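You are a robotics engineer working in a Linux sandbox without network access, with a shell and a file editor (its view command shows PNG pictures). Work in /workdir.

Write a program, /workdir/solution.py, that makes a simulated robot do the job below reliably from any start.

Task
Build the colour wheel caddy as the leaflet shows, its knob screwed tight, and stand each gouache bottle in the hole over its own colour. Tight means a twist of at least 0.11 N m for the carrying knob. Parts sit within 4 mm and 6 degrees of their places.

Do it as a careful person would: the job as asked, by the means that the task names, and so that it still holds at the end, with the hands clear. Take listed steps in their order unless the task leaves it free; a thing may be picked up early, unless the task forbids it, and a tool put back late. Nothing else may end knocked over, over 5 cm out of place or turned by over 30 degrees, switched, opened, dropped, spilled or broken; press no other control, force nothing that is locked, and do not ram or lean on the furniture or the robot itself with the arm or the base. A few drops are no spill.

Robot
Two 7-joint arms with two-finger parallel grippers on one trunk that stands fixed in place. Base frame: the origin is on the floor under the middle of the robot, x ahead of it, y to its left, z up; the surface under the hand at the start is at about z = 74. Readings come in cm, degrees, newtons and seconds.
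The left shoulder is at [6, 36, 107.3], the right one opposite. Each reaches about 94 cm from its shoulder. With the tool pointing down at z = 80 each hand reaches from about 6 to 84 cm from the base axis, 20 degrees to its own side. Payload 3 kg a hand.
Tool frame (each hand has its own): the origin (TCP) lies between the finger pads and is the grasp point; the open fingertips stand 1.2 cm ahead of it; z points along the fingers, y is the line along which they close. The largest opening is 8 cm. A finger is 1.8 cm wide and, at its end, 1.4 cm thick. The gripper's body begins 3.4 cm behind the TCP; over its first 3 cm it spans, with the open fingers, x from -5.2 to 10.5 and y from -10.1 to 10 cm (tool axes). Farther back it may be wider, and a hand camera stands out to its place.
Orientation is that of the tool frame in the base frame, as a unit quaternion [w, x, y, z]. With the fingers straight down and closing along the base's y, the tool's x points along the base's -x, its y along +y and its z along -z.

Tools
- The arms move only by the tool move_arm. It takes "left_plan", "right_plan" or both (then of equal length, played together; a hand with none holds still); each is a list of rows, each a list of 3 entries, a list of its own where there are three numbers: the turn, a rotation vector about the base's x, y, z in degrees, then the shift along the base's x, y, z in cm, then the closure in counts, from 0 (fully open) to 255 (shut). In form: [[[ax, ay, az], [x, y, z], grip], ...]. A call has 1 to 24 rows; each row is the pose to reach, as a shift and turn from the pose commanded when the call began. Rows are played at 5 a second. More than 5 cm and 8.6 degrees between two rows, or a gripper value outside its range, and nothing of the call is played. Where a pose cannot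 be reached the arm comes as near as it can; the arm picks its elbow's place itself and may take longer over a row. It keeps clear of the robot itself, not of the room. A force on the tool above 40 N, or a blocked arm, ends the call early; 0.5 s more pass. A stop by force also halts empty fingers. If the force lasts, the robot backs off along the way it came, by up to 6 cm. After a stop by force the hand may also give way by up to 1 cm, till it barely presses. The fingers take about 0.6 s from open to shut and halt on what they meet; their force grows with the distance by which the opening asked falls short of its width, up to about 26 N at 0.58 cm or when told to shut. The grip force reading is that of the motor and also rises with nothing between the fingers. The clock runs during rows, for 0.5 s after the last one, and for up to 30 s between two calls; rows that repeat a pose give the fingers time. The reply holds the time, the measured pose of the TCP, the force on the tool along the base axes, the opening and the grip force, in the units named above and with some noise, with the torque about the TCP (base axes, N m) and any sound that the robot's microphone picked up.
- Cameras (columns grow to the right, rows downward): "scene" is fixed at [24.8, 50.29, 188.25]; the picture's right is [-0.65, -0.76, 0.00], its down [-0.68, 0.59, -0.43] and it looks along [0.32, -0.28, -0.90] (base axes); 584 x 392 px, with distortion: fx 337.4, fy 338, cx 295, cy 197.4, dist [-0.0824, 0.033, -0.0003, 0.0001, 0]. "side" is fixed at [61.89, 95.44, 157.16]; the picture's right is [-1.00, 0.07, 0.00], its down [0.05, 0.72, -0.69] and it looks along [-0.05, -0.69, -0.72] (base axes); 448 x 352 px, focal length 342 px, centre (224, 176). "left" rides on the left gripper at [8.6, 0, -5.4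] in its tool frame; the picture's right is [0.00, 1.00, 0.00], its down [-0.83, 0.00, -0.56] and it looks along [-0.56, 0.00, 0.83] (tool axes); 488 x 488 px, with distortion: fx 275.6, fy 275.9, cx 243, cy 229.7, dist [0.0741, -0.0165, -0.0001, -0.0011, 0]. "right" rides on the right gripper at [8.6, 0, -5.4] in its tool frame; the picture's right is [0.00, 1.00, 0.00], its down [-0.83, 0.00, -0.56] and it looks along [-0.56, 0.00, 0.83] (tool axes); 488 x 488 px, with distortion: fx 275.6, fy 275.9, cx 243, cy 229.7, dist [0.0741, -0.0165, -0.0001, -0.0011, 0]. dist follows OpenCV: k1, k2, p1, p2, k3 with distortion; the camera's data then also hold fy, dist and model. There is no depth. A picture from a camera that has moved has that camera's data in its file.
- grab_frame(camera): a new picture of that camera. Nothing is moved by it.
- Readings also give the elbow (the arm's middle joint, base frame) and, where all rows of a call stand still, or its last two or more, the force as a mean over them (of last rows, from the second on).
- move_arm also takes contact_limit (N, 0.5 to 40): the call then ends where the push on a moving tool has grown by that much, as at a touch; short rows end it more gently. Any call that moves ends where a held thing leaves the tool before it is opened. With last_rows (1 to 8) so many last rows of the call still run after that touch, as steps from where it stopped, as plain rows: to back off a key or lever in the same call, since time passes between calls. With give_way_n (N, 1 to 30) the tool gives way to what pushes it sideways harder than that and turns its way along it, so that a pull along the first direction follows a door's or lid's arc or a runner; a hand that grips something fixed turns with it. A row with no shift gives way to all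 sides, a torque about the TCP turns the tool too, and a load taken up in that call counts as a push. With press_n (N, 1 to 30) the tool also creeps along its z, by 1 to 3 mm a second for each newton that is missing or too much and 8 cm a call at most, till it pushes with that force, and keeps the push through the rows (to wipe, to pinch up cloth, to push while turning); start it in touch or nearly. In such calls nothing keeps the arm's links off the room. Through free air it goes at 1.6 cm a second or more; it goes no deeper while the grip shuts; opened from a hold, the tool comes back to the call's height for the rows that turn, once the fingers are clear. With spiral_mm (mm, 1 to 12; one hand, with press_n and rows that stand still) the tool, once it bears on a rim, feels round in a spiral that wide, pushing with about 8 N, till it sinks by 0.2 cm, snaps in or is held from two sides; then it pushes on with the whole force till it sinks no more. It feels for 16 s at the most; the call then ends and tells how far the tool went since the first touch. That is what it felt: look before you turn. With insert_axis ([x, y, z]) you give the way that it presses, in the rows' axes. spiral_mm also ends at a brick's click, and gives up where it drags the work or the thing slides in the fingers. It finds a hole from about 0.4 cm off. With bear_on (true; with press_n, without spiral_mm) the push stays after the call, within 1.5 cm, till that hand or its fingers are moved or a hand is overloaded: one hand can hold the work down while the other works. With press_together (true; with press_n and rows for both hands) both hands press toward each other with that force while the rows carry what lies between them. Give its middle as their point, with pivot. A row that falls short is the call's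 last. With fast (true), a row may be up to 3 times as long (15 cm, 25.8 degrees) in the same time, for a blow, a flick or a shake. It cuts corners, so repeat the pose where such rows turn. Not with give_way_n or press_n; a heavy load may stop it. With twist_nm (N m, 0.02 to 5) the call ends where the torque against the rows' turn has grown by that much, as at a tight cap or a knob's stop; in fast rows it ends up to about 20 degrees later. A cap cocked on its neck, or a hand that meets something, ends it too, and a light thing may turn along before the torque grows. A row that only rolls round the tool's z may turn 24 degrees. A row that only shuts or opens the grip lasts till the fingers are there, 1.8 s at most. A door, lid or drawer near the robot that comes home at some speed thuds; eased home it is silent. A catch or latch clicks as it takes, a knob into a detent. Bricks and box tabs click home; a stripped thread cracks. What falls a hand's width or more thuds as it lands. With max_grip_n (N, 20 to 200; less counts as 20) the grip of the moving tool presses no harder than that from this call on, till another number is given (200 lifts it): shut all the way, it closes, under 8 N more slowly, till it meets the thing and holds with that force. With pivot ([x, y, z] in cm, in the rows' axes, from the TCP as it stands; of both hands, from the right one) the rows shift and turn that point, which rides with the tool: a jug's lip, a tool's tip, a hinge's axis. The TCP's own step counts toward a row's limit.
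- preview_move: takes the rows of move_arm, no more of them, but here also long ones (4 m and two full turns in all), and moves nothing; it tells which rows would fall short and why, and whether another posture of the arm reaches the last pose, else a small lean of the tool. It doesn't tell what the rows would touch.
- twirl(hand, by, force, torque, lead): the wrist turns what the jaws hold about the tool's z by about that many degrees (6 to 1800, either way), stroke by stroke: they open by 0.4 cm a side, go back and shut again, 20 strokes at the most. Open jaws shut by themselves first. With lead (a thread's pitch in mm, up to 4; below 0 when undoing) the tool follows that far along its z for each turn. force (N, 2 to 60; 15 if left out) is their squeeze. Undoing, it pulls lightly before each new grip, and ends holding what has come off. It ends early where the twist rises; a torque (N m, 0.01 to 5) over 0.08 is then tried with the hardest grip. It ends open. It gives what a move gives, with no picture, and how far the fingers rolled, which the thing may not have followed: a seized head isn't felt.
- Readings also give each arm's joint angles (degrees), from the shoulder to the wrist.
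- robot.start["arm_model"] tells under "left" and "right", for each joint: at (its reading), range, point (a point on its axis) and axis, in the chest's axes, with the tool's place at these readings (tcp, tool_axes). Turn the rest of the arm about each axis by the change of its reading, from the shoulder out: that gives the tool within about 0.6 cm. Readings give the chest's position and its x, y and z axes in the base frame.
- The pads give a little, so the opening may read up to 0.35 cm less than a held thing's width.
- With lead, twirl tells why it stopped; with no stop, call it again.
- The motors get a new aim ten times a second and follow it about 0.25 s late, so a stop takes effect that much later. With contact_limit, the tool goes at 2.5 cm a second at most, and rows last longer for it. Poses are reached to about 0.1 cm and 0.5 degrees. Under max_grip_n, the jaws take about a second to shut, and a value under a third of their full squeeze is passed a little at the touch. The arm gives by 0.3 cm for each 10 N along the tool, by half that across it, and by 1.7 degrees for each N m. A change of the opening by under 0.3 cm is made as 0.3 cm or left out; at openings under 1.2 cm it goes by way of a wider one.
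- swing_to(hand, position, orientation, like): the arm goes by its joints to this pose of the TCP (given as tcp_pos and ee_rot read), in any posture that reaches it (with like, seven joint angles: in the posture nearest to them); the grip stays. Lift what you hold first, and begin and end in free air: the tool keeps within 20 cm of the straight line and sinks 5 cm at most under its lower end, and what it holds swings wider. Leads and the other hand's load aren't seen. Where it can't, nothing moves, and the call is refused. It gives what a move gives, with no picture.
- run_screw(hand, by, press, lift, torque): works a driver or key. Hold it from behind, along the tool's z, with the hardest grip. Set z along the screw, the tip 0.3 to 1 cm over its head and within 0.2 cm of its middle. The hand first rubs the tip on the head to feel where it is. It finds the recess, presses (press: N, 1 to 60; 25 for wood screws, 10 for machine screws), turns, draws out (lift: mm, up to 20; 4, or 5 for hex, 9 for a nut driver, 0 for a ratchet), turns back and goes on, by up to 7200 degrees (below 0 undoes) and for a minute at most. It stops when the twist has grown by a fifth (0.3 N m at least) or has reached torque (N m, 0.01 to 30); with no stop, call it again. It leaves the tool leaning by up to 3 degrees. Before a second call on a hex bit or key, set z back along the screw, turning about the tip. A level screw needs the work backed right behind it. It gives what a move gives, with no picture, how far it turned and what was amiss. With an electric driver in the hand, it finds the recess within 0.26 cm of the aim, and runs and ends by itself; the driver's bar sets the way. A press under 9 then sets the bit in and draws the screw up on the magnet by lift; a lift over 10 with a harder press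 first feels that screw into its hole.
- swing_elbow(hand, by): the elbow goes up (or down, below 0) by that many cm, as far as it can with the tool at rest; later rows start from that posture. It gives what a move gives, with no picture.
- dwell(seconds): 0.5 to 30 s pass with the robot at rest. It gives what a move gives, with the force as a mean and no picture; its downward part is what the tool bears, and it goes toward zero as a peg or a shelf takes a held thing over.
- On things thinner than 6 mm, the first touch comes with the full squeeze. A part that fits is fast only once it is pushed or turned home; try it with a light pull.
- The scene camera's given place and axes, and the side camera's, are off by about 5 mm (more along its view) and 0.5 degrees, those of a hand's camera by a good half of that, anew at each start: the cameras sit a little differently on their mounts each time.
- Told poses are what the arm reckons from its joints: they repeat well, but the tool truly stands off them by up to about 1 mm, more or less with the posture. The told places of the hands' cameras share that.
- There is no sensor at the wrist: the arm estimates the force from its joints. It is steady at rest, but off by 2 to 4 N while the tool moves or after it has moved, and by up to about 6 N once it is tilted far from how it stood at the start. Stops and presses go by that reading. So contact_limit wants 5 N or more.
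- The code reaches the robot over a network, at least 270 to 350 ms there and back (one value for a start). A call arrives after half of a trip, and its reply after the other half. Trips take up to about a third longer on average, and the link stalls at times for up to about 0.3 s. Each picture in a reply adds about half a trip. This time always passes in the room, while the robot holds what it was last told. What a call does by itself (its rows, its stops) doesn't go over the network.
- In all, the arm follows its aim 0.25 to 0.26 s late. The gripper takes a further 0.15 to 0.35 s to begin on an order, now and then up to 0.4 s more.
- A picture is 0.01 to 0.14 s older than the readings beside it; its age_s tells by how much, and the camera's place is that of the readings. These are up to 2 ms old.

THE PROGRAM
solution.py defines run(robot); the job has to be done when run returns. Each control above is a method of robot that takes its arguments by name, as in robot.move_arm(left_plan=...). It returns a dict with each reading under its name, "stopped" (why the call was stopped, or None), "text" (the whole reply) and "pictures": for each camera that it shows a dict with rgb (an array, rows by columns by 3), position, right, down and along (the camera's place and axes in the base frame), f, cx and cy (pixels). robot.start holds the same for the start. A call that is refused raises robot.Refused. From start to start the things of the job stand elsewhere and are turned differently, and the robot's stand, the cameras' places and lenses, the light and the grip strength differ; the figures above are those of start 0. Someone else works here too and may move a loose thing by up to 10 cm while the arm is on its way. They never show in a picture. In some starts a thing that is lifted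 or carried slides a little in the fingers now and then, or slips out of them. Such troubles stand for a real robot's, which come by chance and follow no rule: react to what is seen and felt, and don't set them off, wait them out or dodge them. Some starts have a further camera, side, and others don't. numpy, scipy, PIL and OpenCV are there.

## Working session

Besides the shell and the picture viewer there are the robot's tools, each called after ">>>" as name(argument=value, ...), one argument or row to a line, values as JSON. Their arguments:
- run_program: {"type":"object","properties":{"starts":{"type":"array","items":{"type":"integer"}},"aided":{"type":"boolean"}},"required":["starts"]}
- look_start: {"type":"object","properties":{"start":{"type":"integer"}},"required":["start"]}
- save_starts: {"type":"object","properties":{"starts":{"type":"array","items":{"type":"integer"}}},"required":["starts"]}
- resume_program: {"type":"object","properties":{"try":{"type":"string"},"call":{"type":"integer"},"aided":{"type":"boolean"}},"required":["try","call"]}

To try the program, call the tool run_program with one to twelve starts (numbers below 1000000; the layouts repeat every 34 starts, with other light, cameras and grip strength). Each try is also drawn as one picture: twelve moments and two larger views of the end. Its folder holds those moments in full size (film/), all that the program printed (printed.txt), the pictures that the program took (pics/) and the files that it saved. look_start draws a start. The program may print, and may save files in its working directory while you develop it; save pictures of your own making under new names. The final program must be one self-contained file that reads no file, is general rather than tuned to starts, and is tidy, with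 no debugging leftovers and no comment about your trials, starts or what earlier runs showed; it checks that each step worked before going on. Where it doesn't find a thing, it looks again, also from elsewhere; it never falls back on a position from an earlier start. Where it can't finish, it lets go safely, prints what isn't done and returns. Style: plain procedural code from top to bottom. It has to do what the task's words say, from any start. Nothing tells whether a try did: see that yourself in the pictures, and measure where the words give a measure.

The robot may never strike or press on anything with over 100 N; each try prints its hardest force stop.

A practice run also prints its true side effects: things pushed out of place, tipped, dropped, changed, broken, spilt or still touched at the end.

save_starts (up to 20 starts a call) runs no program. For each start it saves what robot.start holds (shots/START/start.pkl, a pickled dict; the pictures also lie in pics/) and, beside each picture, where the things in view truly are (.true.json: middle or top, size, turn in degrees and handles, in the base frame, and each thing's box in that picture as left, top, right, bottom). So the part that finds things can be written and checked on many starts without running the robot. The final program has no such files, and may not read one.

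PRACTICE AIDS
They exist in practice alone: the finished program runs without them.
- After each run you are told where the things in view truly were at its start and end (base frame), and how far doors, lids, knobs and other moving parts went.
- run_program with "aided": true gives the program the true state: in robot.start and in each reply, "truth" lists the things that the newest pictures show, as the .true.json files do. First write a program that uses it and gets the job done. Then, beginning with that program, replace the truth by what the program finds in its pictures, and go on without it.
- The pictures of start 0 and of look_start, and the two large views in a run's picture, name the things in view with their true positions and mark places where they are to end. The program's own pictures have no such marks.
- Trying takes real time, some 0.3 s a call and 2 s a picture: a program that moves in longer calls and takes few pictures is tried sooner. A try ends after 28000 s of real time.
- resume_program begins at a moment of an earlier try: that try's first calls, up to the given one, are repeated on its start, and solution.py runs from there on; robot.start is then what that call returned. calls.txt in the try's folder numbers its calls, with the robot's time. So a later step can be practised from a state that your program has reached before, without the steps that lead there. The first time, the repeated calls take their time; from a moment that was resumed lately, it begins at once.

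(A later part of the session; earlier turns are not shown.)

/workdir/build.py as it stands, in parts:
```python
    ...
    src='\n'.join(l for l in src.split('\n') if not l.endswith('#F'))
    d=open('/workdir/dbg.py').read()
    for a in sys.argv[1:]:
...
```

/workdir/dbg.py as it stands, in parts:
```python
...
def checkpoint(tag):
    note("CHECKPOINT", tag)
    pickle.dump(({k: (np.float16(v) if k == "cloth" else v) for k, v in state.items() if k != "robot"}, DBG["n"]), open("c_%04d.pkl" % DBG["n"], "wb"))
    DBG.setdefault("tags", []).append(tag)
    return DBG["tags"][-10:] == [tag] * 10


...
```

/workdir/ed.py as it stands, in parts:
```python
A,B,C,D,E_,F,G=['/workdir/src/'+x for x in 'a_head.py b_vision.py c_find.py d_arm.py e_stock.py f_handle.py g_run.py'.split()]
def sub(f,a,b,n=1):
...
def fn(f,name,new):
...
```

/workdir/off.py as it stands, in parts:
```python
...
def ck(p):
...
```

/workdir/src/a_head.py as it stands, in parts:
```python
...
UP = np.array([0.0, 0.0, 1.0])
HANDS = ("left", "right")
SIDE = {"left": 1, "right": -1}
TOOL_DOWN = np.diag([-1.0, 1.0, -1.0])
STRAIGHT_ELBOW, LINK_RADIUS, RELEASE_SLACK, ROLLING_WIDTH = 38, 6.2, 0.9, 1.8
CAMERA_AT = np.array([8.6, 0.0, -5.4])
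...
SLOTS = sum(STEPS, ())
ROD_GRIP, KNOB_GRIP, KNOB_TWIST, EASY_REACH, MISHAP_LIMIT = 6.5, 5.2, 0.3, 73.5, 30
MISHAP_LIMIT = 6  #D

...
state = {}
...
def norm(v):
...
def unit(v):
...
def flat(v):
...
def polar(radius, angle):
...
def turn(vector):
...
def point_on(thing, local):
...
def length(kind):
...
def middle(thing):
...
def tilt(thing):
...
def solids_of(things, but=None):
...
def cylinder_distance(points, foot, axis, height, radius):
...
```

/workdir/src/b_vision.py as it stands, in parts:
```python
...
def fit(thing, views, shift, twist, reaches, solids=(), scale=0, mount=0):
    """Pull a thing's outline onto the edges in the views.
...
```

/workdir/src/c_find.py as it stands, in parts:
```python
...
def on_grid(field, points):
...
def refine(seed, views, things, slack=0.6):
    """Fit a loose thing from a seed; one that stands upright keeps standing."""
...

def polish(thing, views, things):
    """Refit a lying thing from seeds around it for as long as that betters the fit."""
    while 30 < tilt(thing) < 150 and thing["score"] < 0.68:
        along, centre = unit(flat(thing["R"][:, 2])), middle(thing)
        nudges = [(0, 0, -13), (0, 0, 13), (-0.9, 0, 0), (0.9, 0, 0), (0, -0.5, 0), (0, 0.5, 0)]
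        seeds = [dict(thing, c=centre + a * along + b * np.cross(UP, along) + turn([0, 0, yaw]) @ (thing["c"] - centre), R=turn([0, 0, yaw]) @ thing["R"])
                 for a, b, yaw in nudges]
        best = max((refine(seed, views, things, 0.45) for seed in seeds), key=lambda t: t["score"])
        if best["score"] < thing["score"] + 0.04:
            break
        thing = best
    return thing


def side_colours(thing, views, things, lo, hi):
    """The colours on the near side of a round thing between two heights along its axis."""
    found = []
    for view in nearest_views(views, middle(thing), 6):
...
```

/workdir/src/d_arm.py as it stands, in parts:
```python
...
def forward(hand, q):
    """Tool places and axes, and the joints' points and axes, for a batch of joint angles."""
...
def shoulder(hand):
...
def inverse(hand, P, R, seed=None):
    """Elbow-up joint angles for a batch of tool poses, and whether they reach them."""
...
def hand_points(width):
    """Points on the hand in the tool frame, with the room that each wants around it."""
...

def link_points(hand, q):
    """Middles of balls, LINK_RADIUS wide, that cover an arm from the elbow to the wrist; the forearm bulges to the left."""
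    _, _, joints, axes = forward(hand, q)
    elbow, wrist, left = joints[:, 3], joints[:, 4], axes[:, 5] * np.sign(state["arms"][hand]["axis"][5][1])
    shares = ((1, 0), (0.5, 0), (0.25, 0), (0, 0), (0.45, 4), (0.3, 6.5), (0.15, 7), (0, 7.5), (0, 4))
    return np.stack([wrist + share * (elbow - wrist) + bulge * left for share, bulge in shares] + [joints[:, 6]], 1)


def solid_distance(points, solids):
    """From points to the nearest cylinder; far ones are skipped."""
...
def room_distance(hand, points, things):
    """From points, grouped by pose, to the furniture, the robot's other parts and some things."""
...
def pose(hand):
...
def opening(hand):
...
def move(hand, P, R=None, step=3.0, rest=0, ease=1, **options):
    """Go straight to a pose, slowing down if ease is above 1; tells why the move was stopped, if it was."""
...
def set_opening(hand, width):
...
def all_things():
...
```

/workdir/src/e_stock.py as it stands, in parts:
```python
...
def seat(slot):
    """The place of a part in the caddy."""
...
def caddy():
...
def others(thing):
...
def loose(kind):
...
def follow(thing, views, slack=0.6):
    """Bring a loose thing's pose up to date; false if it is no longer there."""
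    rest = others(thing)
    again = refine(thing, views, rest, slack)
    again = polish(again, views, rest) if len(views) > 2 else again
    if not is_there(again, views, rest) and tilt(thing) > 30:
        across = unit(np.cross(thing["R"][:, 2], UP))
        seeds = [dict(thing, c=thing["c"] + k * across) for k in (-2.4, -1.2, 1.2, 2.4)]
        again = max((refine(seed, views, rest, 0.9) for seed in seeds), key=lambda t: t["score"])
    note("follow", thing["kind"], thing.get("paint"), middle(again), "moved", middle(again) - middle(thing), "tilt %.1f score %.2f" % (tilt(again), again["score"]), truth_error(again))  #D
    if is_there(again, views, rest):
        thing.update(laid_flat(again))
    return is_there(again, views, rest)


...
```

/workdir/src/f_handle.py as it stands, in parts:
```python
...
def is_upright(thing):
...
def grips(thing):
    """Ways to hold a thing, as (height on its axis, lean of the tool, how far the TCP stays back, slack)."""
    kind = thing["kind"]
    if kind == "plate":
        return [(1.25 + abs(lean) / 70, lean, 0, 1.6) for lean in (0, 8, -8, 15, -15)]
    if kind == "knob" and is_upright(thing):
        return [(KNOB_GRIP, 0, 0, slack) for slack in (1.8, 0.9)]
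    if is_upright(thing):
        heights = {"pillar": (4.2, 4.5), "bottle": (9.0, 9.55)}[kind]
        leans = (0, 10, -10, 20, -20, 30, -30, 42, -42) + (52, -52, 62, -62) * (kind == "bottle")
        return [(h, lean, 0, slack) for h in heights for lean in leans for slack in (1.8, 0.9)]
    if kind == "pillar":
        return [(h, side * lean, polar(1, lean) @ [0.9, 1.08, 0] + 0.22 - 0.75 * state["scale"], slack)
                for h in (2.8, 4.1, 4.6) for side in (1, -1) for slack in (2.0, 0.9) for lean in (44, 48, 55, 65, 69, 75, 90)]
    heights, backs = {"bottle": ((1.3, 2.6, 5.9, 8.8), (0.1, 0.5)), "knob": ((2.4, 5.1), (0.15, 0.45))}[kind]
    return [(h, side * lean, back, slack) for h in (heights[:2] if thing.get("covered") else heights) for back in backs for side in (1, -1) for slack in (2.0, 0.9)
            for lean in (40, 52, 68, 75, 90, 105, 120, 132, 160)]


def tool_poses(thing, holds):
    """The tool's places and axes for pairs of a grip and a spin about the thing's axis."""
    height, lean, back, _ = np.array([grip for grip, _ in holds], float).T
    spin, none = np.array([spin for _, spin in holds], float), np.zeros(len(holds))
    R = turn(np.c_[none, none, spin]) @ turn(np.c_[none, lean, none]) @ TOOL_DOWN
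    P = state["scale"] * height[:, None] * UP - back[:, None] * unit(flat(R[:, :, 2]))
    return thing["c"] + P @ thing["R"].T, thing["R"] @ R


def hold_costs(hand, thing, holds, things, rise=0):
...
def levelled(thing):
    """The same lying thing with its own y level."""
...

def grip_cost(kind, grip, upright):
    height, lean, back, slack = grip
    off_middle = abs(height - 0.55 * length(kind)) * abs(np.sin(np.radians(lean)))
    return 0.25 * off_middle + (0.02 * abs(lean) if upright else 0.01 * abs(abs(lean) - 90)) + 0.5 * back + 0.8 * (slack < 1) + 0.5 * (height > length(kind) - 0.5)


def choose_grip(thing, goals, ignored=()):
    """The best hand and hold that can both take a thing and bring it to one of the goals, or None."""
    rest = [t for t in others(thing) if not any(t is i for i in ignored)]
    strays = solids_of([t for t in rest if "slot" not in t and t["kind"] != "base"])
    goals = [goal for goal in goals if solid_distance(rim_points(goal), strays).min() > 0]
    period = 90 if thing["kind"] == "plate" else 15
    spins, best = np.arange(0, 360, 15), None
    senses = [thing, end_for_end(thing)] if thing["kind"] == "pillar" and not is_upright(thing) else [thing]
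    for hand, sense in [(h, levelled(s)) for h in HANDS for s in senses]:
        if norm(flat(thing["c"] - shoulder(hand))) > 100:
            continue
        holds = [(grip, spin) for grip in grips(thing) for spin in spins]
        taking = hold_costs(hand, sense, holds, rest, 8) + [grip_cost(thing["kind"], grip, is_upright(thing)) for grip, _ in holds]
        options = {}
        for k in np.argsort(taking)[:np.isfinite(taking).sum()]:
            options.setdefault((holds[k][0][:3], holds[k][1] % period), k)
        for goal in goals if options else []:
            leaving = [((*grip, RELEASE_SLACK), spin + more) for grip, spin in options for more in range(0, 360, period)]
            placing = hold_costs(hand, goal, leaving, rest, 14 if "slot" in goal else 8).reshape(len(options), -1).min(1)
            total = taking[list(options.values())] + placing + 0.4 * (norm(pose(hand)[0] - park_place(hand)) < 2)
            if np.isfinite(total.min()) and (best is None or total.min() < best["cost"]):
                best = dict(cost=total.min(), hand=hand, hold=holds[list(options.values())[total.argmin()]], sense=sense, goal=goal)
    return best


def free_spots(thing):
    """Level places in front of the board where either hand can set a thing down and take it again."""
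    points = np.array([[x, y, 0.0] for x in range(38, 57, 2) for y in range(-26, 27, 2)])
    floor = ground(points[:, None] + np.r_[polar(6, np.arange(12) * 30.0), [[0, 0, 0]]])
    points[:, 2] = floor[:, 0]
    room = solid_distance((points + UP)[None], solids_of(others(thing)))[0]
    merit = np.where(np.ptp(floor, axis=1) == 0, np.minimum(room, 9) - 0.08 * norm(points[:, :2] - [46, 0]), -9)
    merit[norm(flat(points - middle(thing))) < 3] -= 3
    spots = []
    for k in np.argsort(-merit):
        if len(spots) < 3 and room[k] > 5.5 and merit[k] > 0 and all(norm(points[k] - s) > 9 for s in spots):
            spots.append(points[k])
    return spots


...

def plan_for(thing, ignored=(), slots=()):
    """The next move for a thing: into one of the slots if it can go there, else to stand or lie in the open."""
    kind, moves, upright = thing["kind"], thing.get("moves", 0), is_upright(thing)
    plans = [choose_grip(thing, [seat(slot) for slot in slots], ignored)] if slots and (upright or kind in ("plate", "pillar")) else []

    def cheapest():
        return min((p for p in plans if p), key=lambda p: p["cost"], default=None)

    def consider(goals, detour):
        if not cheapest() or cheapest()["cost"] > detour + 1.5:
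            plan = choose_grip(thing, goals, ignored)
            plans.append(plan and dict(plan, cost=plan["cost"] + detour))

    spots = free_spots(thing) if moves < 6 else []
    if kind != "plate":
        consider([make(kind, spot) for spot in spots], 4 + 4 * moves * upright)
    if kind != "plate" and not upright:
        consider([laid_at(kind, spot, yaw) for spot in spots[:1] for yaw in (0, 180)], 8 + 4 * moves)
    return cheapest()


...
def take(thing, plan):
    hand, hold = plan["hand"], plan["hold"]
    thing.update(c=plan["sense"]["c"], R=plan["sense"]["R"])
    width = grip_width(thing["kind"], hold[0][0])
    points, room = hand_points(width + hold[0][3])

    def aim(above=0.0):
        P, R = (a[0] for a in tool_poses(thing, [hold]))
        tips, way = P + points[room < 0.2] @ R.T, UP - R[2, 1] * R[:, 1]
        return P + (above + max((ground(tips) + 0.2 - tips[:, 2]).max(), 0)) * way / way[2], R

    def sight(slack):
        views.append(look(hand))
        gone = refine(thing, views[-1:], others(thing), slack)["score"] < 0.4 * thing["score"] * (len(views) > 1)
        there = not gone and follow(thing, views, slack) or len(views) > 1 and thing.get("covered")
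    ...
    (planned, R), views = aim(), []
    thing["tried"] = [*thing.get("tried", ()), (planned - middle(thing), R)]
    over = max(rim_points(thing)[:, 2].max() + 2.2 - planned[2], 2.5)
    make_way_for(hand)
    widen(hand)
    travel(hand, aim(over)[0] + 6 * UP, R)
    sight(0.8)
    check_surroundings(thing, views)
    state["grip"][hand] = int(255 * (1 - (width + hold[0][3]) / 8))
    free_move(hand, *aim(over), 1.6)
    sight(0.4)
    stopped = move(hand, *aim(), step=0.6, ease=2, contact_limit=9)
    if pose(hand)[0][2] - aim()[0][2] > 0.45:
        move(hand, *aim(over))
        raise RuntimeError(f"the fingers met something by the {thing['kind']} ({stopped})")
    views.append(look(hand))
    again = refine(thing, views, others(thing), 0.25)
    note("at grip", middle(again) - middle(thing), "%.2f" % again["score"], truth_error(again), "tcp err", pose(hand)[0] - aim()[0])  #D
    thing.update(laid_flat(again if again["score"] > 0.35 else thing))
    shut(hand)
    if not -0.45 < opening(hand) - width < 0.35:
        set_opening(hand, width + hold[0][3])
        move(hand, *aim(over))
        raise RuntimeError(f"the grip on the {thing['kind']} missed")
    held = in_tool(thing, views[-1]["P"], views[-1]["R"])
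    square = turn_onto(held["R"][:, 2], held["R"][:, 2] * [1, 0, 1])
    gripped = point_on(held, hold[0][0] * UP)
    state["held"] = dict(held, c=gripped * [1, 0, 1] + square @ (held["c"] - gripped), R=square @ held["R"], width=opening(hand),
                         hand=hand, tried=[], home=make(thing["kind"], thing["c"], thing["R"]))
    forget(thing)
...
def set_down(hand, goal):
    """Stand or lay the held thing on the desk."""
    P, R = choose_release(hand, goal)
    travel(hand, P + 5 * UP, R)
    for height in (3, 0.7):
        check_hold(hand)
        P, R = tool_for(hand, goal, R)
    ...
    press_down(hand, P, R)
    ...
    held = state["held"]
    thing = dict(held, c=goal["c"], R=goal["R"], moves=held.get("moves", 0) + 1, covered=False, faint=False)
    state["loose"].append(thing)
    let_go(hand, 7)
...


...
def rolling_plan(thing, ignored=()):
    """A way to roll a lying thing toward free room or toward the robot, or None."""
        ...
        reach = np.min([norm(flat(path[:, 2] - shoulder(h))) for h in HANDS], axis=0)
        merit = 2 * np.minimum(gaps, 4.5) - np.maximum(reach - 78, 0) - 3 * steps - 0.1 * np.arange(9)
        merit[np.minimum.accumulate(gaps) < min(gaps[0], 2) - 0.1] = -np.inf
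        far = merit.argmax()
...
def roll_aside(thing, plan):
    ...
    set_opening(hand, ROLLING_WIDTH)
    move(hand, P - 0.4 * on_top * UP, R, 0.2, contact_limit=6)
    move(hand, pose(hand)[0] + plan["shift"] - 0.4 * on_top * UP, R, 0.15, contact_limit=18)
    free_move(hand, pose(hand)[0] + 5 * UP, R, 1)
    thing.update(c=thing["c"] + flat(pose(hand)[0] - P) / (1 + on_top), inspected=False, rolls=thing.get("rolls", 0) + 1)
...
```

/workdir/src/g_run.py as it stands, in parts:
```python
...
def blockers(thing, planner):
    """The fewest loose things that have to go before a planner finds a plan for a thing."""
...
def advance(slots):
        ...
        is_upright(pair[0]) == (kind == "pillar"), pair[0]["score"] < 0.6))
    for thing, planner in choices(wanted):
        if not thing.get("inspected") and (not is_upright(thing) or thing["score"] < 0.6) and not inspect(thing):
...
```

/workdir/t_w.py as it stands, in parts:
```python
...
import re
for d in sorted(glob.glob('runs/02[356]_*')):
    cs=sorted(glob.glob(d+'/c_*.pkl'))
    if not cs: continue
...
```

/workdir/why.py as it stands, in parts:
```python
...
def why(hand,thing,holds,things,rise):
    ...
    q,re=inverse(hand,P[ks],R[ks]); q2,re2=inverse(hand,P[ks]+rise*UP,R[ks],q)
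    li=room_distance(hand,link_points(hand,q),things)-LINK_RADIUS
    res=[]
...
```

```bash
cd /workdir && cat > e.py <<'E'
from ed import *
fn(D,'link_points','''
def link_points(hand, q):
    """Middles of balls, LINK_RADIUS wide, that cover an arm from the elbow to the wrist; the forearm bulges toward the other arm."""
    _, _, joints, axes = forward(hand, q)
    elbow, wrist, inward = joints[:, 3], joints[:, 4], -SIDE[hand] * axes[:, 5] * np.sign(state["arms"][hand]["axis"][5][1])
    shares = ((1, 0), (0.5, 0), (0.25, 0), (0, 0), (0.45, 4), (0.3, 6.5), (0.15, 7), (0, 7.5), (0, 4))
    return np.stack([wrist + share * (elbow - wrist) + bulge * inward for share, bulge in shares] + [joints[:, 6]], 1)
''')
fn(C,'polish','''
def polish(thing, views, things):
    """Refit a thing from seeds around it for as long as that betters the fit."""
    while thing["score"] < 0.68:
        along, centre = thing["R"][:, 2], middle(thing)
        if 30 < tilt(thing) < 150:
            nudges = [(0.9 * unit(flat(along)), 0), (0.5 * unit(np.cross(UP, along)), 0), (0, 13)]
        else:
            nudges = [(0.4 * thing["R"][:, 0], 0), (0.4 * thing["R"][:, 1], 0), (0.6 * along, 0)]
        seeds = [dict(thing, c=centre + k * shift + turn(k * yaw * UP) @ (thing["c"] - centre), R=turn(k * yaw * UP) @ thing["R"])
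                 for shift, yaw in nudges for k in (-1, 1)]
        best = max((refine(seed, views, things, 0.45) for seed in seeds), key=lambda t: t["score"])
        if best["score"] < thing["score"] + 0.04:
            break
        thing = best
    return thing
''')
sub(E_,'again = polish(again, views, rest) if len(views) > 2 else again','again = polish(again, views, rest) if len(views) > 2 or thing["kind"] == "bottle" and tilt(thing) < 8 else again')
sub(F,'''    heights, backs = {"bottle": ((1.3, 2.6, 5.9, 8.8), (0.1, 0.5)), "knob": ((2.4, 5.1), (0.15, 0.45))}[kind]
    return [(h, side * lean, back, slack) for h in (heights[:2] if thing.get("covered") else heights) for back in backs for side in (1, -1) for slack in (2.0, 0.9)
            for lean in (40, 52, 68, 75, 90, 105, 120, 132, 160)]''','''    heights = (2.4, 5.1) if kind == "knob" else (1.3, 2.6) if thing.get("covered") else (1.3, 2.6, 5.9, 8.8)
    return [(h, side * lean, back, slack) for h in heights for side in (1, -1) for lean in (40, 52, 68, 75, 90, 105, 120, 132, 160)
            for back, slack in ((0.1, 2.0), (0.1, 0.9), (0.48, 2.0), (0.48, 0.9), (0.48, SNUG), (0.66, SNUG))]''')
sub(A,'STRAIGHT_ELBOW, LINK_RADIUS, RELEASE_SLACK, ROLLING_WIDTH = 38, 6.2, 0.9, 1.8','STRAIGHT_ELBOW, LINK_RADIUS, RELEASE_SLACK, SNUG, ROLLING_WIDTH = 38, 6.2, 0.9, 0.5, 1.8')
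fn(F,'grip_cost','''
def grip_cost(kind, grip, upright):
    height, lean, back, slack = grip
    off_middle = abs(height - 0.55 * length(kind)) * abs(np.sin(np.radians(lean)))
    slant = 0.02 * abs(lean) if upright else 0.01 * abs(abs(lean) - 90)
    shallow = 0.5 * back + 3 * (back > 0.6 and kind != "pillar") + 0.5 * (height > length(kind) - 0.5)
    return 0.25 * off_middle + slant + shallow + 0.8 * (slack < 1) + 0.8 * (slack == SNUG)
''')
sub(F,'''    spins, best = np.arange(0, 360, 15), None
''','''    spins = np.arange(0, 360, 15) if abs(tilt(thing) - 90) > 20 else np.add.outer([0, 180], [0, 7, -7, 13, -13, 20, -20, 30, -30]).ravel()
    best = None
''')
sub(F,'holds[k][1] % period), k)','holds[k][1] % period if period == 90 else 0), k)')
sub(F,'''    points, room = hand_points(width + hold[0][3])

    def aim''','''    by_cloth = on_grid(state["cloth"], point_on(thing, hold[0][0] * UP) + polar(4.5, np.arange(12) * 30.0)).max() > state["desk"] + 0.1
    wide = width + (SNUG if by_cloth and not is_upright(thing) else hold[0][3])
    points, room = hand_points(wide)

    def aim''')
sub(F,'(1 - (width + hold[0][3]) / 8)','(1 - wide / 8)')
sub(F,'set_opening(hand, width + hold[0][3])','set_opening(hand, max(wide, opening(hand) + RELEASE_SLACK))')
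sub(F,'for x in range(38, 57, 2) for y in range(-26, 27, 2)]','for x in range(38, 57, 2) for y in range(-30, 31, 2)]')
sub(F,'np.minimum(room, 9) - 0.08','np.minimum(room, 12.5) - 0.08')
sub(F,'''    room = solid_distance((points + UP)[None], solids_of(others(thing)))[0]
''','''    room = np.min([cylinder_distance(points + UP, *solid[:4]) for solid in solids_of(others(thing))], axis=0)
''')
sub(F,'covered=False, faint=False)','covered=False, faint=False, inspected=False)')
sub(F,'''        merit = 2 * np.minimum(gaps, 4.5) - np.maximum(reach - 78, 0) - 3 * steps - 0.1 * np.arange(9)
''','''        cloth = np.maximum(on_grid(state["cloth"], path[:, :, None] + np.outer([-4.2, 4.2], way)) - state["desk"], 0).max(2).min(1)
        merit = 2 * np.minimum(gaps, 4.5) - np.maximum(reach - 80, 0) - 3 * steps - 0.5 * cloth ** 2 - 0.1 * np.arange(9)
''')
sub(F,'''    move(hand, P - 0.4 * on_top * UP, R, 0.2, contact_limit=6)
    move(hand, pose(hand)[0] + plan["shift"] - 0.4 * on_top * UP, R, 0.15, contact_limit=18)
''','''    move(hand, P + UP, R, 0.5, contact_limit=6)
    move(hand, P - 0.6 * on_top * UP, R, 0.1, contact_limit=6)
    if on_top:
        move(hand, pose(hand)[0] - 0.3 * UP, R, 0.1)
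    move(hand, pose(hand)[0] + plan["shift"], R, 0.15, contact_limit=18)
''')
sub('/workdir/dbg.py','[-10:] == [tag] * 10','[-16:] == [tag] * 16')
sub(A,'MISHAP_LIMIT = 6','MISHAP_LIMIT = 9')
E
python3 e.py; grep -n "polish(" src/*.py | cut -c1-170; cat > t.py <<'E'
from why import *
ck('026_start8/c_0574.pkl')
t=[b for b in loose('bottle') if b['paint']=='orange'][0]
P0,R=tool_poses(t,[((9.55,52,0,1.8),165)])
for p in ([90.96,5.7,89.73],[91.49,5.11,88.65]):
    q,ok=inverse('left',np.array([p]),R); print(room_distance('left',link_points('left',q),all_things())[0])
def pl(t,**k):
    t0=time.time(); p=plan_for(t,**k); print(t.get('paint'),middle(t),p and (p['hand'],p['hold'],round(p['cost'],1),p['goal']['c'],tilt(p['goal']).round()),'%.1fs'%(time.time()-t0))
pl(t,slots=['orange'])
g=[b for b in loose('bottle') if b['paint']=='green'][0]
print(g['R'][:,2]); r=rolling_plan(g); print(r)
c=g['c'].copy()
for dx in range(0,7):
    g['c']=c-[dx,0,0]; print(norm(flat(middle(g)-shoulder('right'))).round(1),end=' '); pl(g)
ck('026_start10/c_0517.pkl'); g=[b for b in loose('bottle') if b['paint']=='red'][0]; pl(g); print(rolling_plan(g))
ck('026_start33/c_0591.pkl'); g=[b for b in loose('bottle') if b['paint']=='red'][0]; pl(g); print(free_spots(g))
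E
python3 t.py | cut -c1-200
```

```text
src/c_find.py:264:def polish(thing, views, things):
src/c_find.py:331:    return [polish(best, views, things)] if best["merit"] > 0.25 else []
src/c_find.py:385:    for pillar in sorted((polish(t, views, things) if t["score"] > 0.2 else t for t in fits), key=lambda t: -t["score"]):
src/e_stock.py:68:    again = polish(again, views, rest) if len(views) > 2 or thing["kind"] == "bottle" and tilt(thing) < 8 else again
[9.   9.   9.   9.   9.   9.   9.   6.82 8.49 9.  ]
[9.   9.   9.   9.   9.   9.   9.   5.5  7.25 9.  ]
orange [91.26  5.3  79.02] None 2.7s
[ 0.02 -1.   -0.  ]
{'cost': np.float64(-9.238873608795577), 'hand': 'right', 'P': array([ 93.51, -40.69,  77.45]), 'R': array([[ 0.87,  0.02,  0.5 ],
       [ 0.02, -1.  ,  0.01],
       [ 0.5 ,  0.  , -0.87]]), 'shift': array([-4.  , -0.07, -0.  ]), 'bite': np.float64(0.6861249592539593)}
86.2 green [ 91.94 -42.24  75.15] None 2.3s
85.2 green [ 90.94 -42.24  75.15] None 2.3s
84.2 green [ 89.94 -42.24  75.15] ('right', ((8.8, 90, 0.66, 0.5), np.int64(200)), np.float64(24.1), array([50.75, -0.  , 75.15]), np.float64(90.0)) 2.4s
83.2 green [ 88.94 -42.24  75.15] ('right', ((1.3, 90, 0.48, 0.9), np.int64(193)), np.float64(16.8), array([50.75, -0.  , 75.15]), np.float64(90.0)) 2.6s
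82.2 green [ 87.94 -42.24  75.15] ('right', ((1.3, 90, 0.48, 0.9), np.int64(193)), np.float64(16.0), array([50.75, -0.  , 75.15]), np.float64(90.0)) 3.0s
81.2 green [ 86.94 -42.24  75.15] ('right', ((1.3, 90, 0.48, 2.0), np.int64(187)), np.float64(12.8), array([50.75, -0.  , 75.15]), np.float64(90.0)) 3.3s
80.2 green [ 85.94 -42.24  75.15] ('right', ((1.3, 90, 0.48, 2.0), np.int64(187)), np.float64(12.6), array([50.75, -0.  , 75.15]), np.float64(90.0)) 3.7s
red [ 88.21 -35.33  74.73] ('right', ((1.3, 105, 0.48, 2.0), np.int64(187)), np.float64(14.1), array([50.77, -0.  , 74.7 ]), np.float64(90.0)) 2.6s
{'cost': np.float64(-13.22183684407975), 'hand': 'right', 'P': array([ 90.21, -33.3 ,  75.55]), 'R': array([[ 0.92,  0.22,  0.33],
       [ 0.21, -0.97,  0.08],
       [ 0.34,  0.  , -0.94]]), 'shift': array([-2.24, -0.52, -0.  ]), 'bite': np.float64(2.1749594793135145)}
red [50.15  9.93 75.96] ('left', ((2.6, 90, 0.48, 2.0), np.int64(180)), np.float64(13.9), array([50.68, 14.  , 75.96]), np.float64(90.0)) 8.5s
[array([46.  , 14.  , 74.48]), array([ 48.  , -14.  ,  74.48]), array([ 38.  , -12.  ,  74.48])]
```

```bash
cd /workdir && cat > e.py <<'E'
from ed import *
sub(F,'''def tool_poses(thing, holds):''','''def holds_on(thing):
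    """Pairs of a grip and a spin about the thing's axis."""
    spins = np.arange(0, 360, 15) if abs(tilt(thing) - 90) > 20 else np.add.outer([0, 180], [0, 7, -7, 13, -13, 20, -20, 30, -30]).ravel()
    return [(grip, spin) for grip in grips(thing) for spin in spins]


def tool_poses(thing, holds):''')
sub(F,'''    """The tool's places and axes for pairs of a grip and a spin about the thing's axis."""
''','')
sub(F,'''    spins = np.arange(0, 360, 15) if abs(tilt(thing) - 90) > 20 else np.add.outer([0, 180], [0, 7, -7, 13, -13, 20, -20, 30, -30]).ravel()
    best = None
''','''    holds, best = holds_on(thing), None
''')
sub(F,'''        holds = [(grip, spin) for grip in grips(thing) for spin in spins]
        taking''','''        taking''')
sub(F,'def plan_for(thing, ignored=(), slots=()):','def plan_for(thing, ignored=(), slots=(), limit=np.inf):')
sub(F,'def choose_grip(thing, goals, ignored=()):','def choose_grip(thing, goals, ignored, limit):')
sub(F,'if np.isfinite(total.min()) and (best is None or total.min() < best["cost"]):','if total.min() < (best["cost"] if best else limit):')
sub(F,'for slot in slots], ignored)]','for slot in slots], ignored, limit)]')
sub(F,'plan = choose_grip(thing, goals, ignored)','plan = choose_grip(thing, goals, ignored, limit)')
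sub(A,'ROD_GRIP, KNOB_GRIP, KNOB_TWIST, EASY_REACH, MISHAP_LIMIT = 6.5, 5.2, 0.3, 73.5, 30','ROD_GRIP, KNOB_GRIP, KNOB_TWIST, EASY_REACH, AWKWARD, MISHAP_LIMIT = 6.5, 5.2, 0.3, 73.5, 11, 30')
fn(G,'choices','''
def cut_off():
    """The bottles that the filled caddy would make much harder to reach."""
    def ease(thing, things):
        return min(hold_costs(hand, levelled(thing), holds_on(thing), things, 8).min() for hand in HANDS)

    filled = [state["base"]] + [seat(slot) for slot in SLOTS]
    return [t for t in loose("bottle") if not t.get("moves") and ease(t, filled) > ease(t, caddy()) + 2.5]


def choices(*groups):
    """Things with a planner to try on each: the wanted ones, those in their way, rolling, and last the awkward grips."""
    for wanted in groups:
        easy = [(thing, partial(plan_for, slots=slots, limit=AWKWARD)) for thing, slots in wanted]
        yield from easy
        for thing, planner in easy:
            for other in blockers(thing, planner):
                yield other, partial(plan_for, limit=AWKWARD)
        yield from ((thing, rolling_plan) for thing, _ in wanted if thing.get("rolls", 0) < 2)
        for thing, slots in wanted:
            for planner in (partial(plan_for, slots=slots), rolling_plan):
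                yield thing, planner
                for other in blockers(thing, planner):
                    yield other, plan_for
                    yield from ((t, plan_for) for t in blockers(other, plan_for))
                    yield other, rolling_plan
''')
sub(G,'for thing, planner in choices(wanted):','for thing, planner in choices([(t, []) for t in cut_off()] if kind == "knob" else [], wanted):')
E
python3 e.py; cat > t.py <<'E'
from why import *
import os
for d in sorted(glob.glob('runs/02[356]_*')):
    for c in sorted(glob.glob(d+'/c_*.pkl')):
        ck(c[5:])
        if state['built'][-1:]==['plate']:
            t0=time.time(); r=cut_off(); out=[]
            for t in r:
                p=plan_for(t); out.append((t['paint'],middle(t)[:2],p and (p['hand'],p['hold'][0],round(p['cost'],1))))
            print(d[5:],state['base']['c'][:2],out,'%.0fs'%(time.time()-t0)); break
E
python3 t.py | cut -c1-250 | sed 's/np.float64//g; s/array//g'
```

```text
Traceback (most recent call last):
  File "/workdir/e.py", line 22, in <module>
    sub(A,'ROD_GRIP, KNOB_GRIP, KNOB_TWIST, EASY_REACH, MISHAP_LIMIT = 6.5, 5.2, 0.3, 73.5, 30','ROD_GRIP, KNOB_GRIP, KNOB_TWIST, EASY_REACH, AWKWARD, MISHAP_LIMIT = 6.5, 5.2, 0.3, 73.5, 11, 30')
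    ~~~^^^^^^^^^^^^^^^^^^^^^^^^^^^^^^^^^^^^^^^^^^^^^^^^^^^^^^^^^^^^^^^^^^^^^^^^^^^^^^^^^^^^^^^^^^^^^^^^^^^^^^^^^^^^^^^^^^^^^^^^^^^^^^^^^^^^^^^^^^^^^^^^^^^^^^^^^^^^^^^^^^^^^^^^^^^^^^^^^^^^^^^^^^^^
  File "/workdir/ed.py", line 3, in sub
    s=open(f).read(); assert s.count(a)>=1,(f,a); open(f,'w').write(s.replace(a,b) if n==0 else s.replace(a,b,n))
                             ^^^^^^^^^^^^^
AssertionError: ('/workdir/src/a_head.py', 'ROD_GRIP, KNOB_GRIP, KNOB_TWIST, EASY_REACH, MISHAP_LIMIT = 6.5, 5.2, 0.3, 73.5, 30')
Traceback (most recent call last):
  File "/workdir/t.py", line 7, in <module>
    t0=time.time(); r=cut_off(); out=[]
                      ^^^^^^^
NameError: name 'cut_off' is not defined
```

```bash
cd /workdir && grep -n "MISHAP_LIMIT" src/a_head.py; python3 - <<'E'
from ed import *
sub(A,'MISHAP_LIMIT = 9.5','MISHAP_LIMIT = 6.5'); sub(A,'MISHAP_LIMIT = 6  #D','MISHAP_LIMIT = 9  #D')
s=open('e.py').read(); exec(s[s.index("sub(A,'ROD_GRIP"):])
E
grep -n "MISHAP_LIMIT" src/a_head.py; python3 t.py | cut -c1-250 | sed 's/np.float64//g; s/array//g'
```

```text
26:ROD_GRIP, KNOB_GRIP, KNOB_TWIST, EASY_REACH, MISHAP_LIMIT = 9.5, 5.2, 0.3, 73.5, 30
27:MISHAP_LIMIT = 6  #D
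26:ROD_GRIP, KNOB_GRIP, KNOB_TWIST, EASY_REACH, AWKWARD, MISHAP_LIMIT = 6.5, 5.2, 0.3, 73.5, 11, 30
27:MISHAP_LIMIT = 9  #D
Still running in the background as job /tmp/bash_jobs.1000/295c16c13990 (pid 4622).
```

```bash
cat /tmp/bash_jobs.1000/295c16c13990/stdout | tail -n +5; nproc
```

```text
023_start0 [62.   21.95] [] 22s
023_start11 [64.3   1.72] [] 21s
023_start16 [77.14 -2.64] [] 22s
023_start19 [65.8  22.48] [] 21s
023_start26 [65.17 16.27] [] 23s
023_start28 [65.57 -4.84] [] 23s
025_start1 [72.5   4.99] [] 20s
025_start2 [64.62  4.8 ] [] 25s
025_start20 [70.4  18.33] [] 22s
025_start26 [65.13 16.24] [] 27s
025_start28 [65.58 -4.85] [] 26s
025_start3 [68.99  5.4 ] [] 23s
025_start4 [71.23 -0.21] [] 28s
025_start8 [75.    1.97] [('orange', ([91.11,  5.37]), ('left', (9.55, 42, 0, 1.8), (8.6)))] 29s
026_start10 [74.75 12.69] [] 26s
026_start12 [67.66 14.5 ] [] 23s
026_start19 [65.8  22.48] [] 25s
026_start20 [70.43 18.38] [] 26s
026_start28 [65.58 -4.82] [] 28s
026_start33 [74.69 12.75] [] 22s
026_start5 [66.77 13.89] [] 26s
026_start6 [64.54 -1.77] [] 28s
026_start8 [70.94  4.1 ] [('orange', ([91.2,  5.3]), ('left', (9.0, -52, 0, 1.8), (9.3)))] 29s
026_start9 [68.47  6.32] [] 25s
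2
```

```bash
cd /workdir && python3 - <<'E'
from ed import *
sub(G,'''    return [t for t in loose("bottle") if not t.get("moves") and ease(t, filled) > ease(t, caddy()) + 2.5]''','''    near = [t for t in loose("bottle") if not t.get("moves") and norm(t["c"] - state["base"]["c"]) < 35]
    return [t for t in near if ease(t, filled) > ease(t, caddy()) + 2.5]''')
E
python3 build.py
```

```text
2197 lines
```

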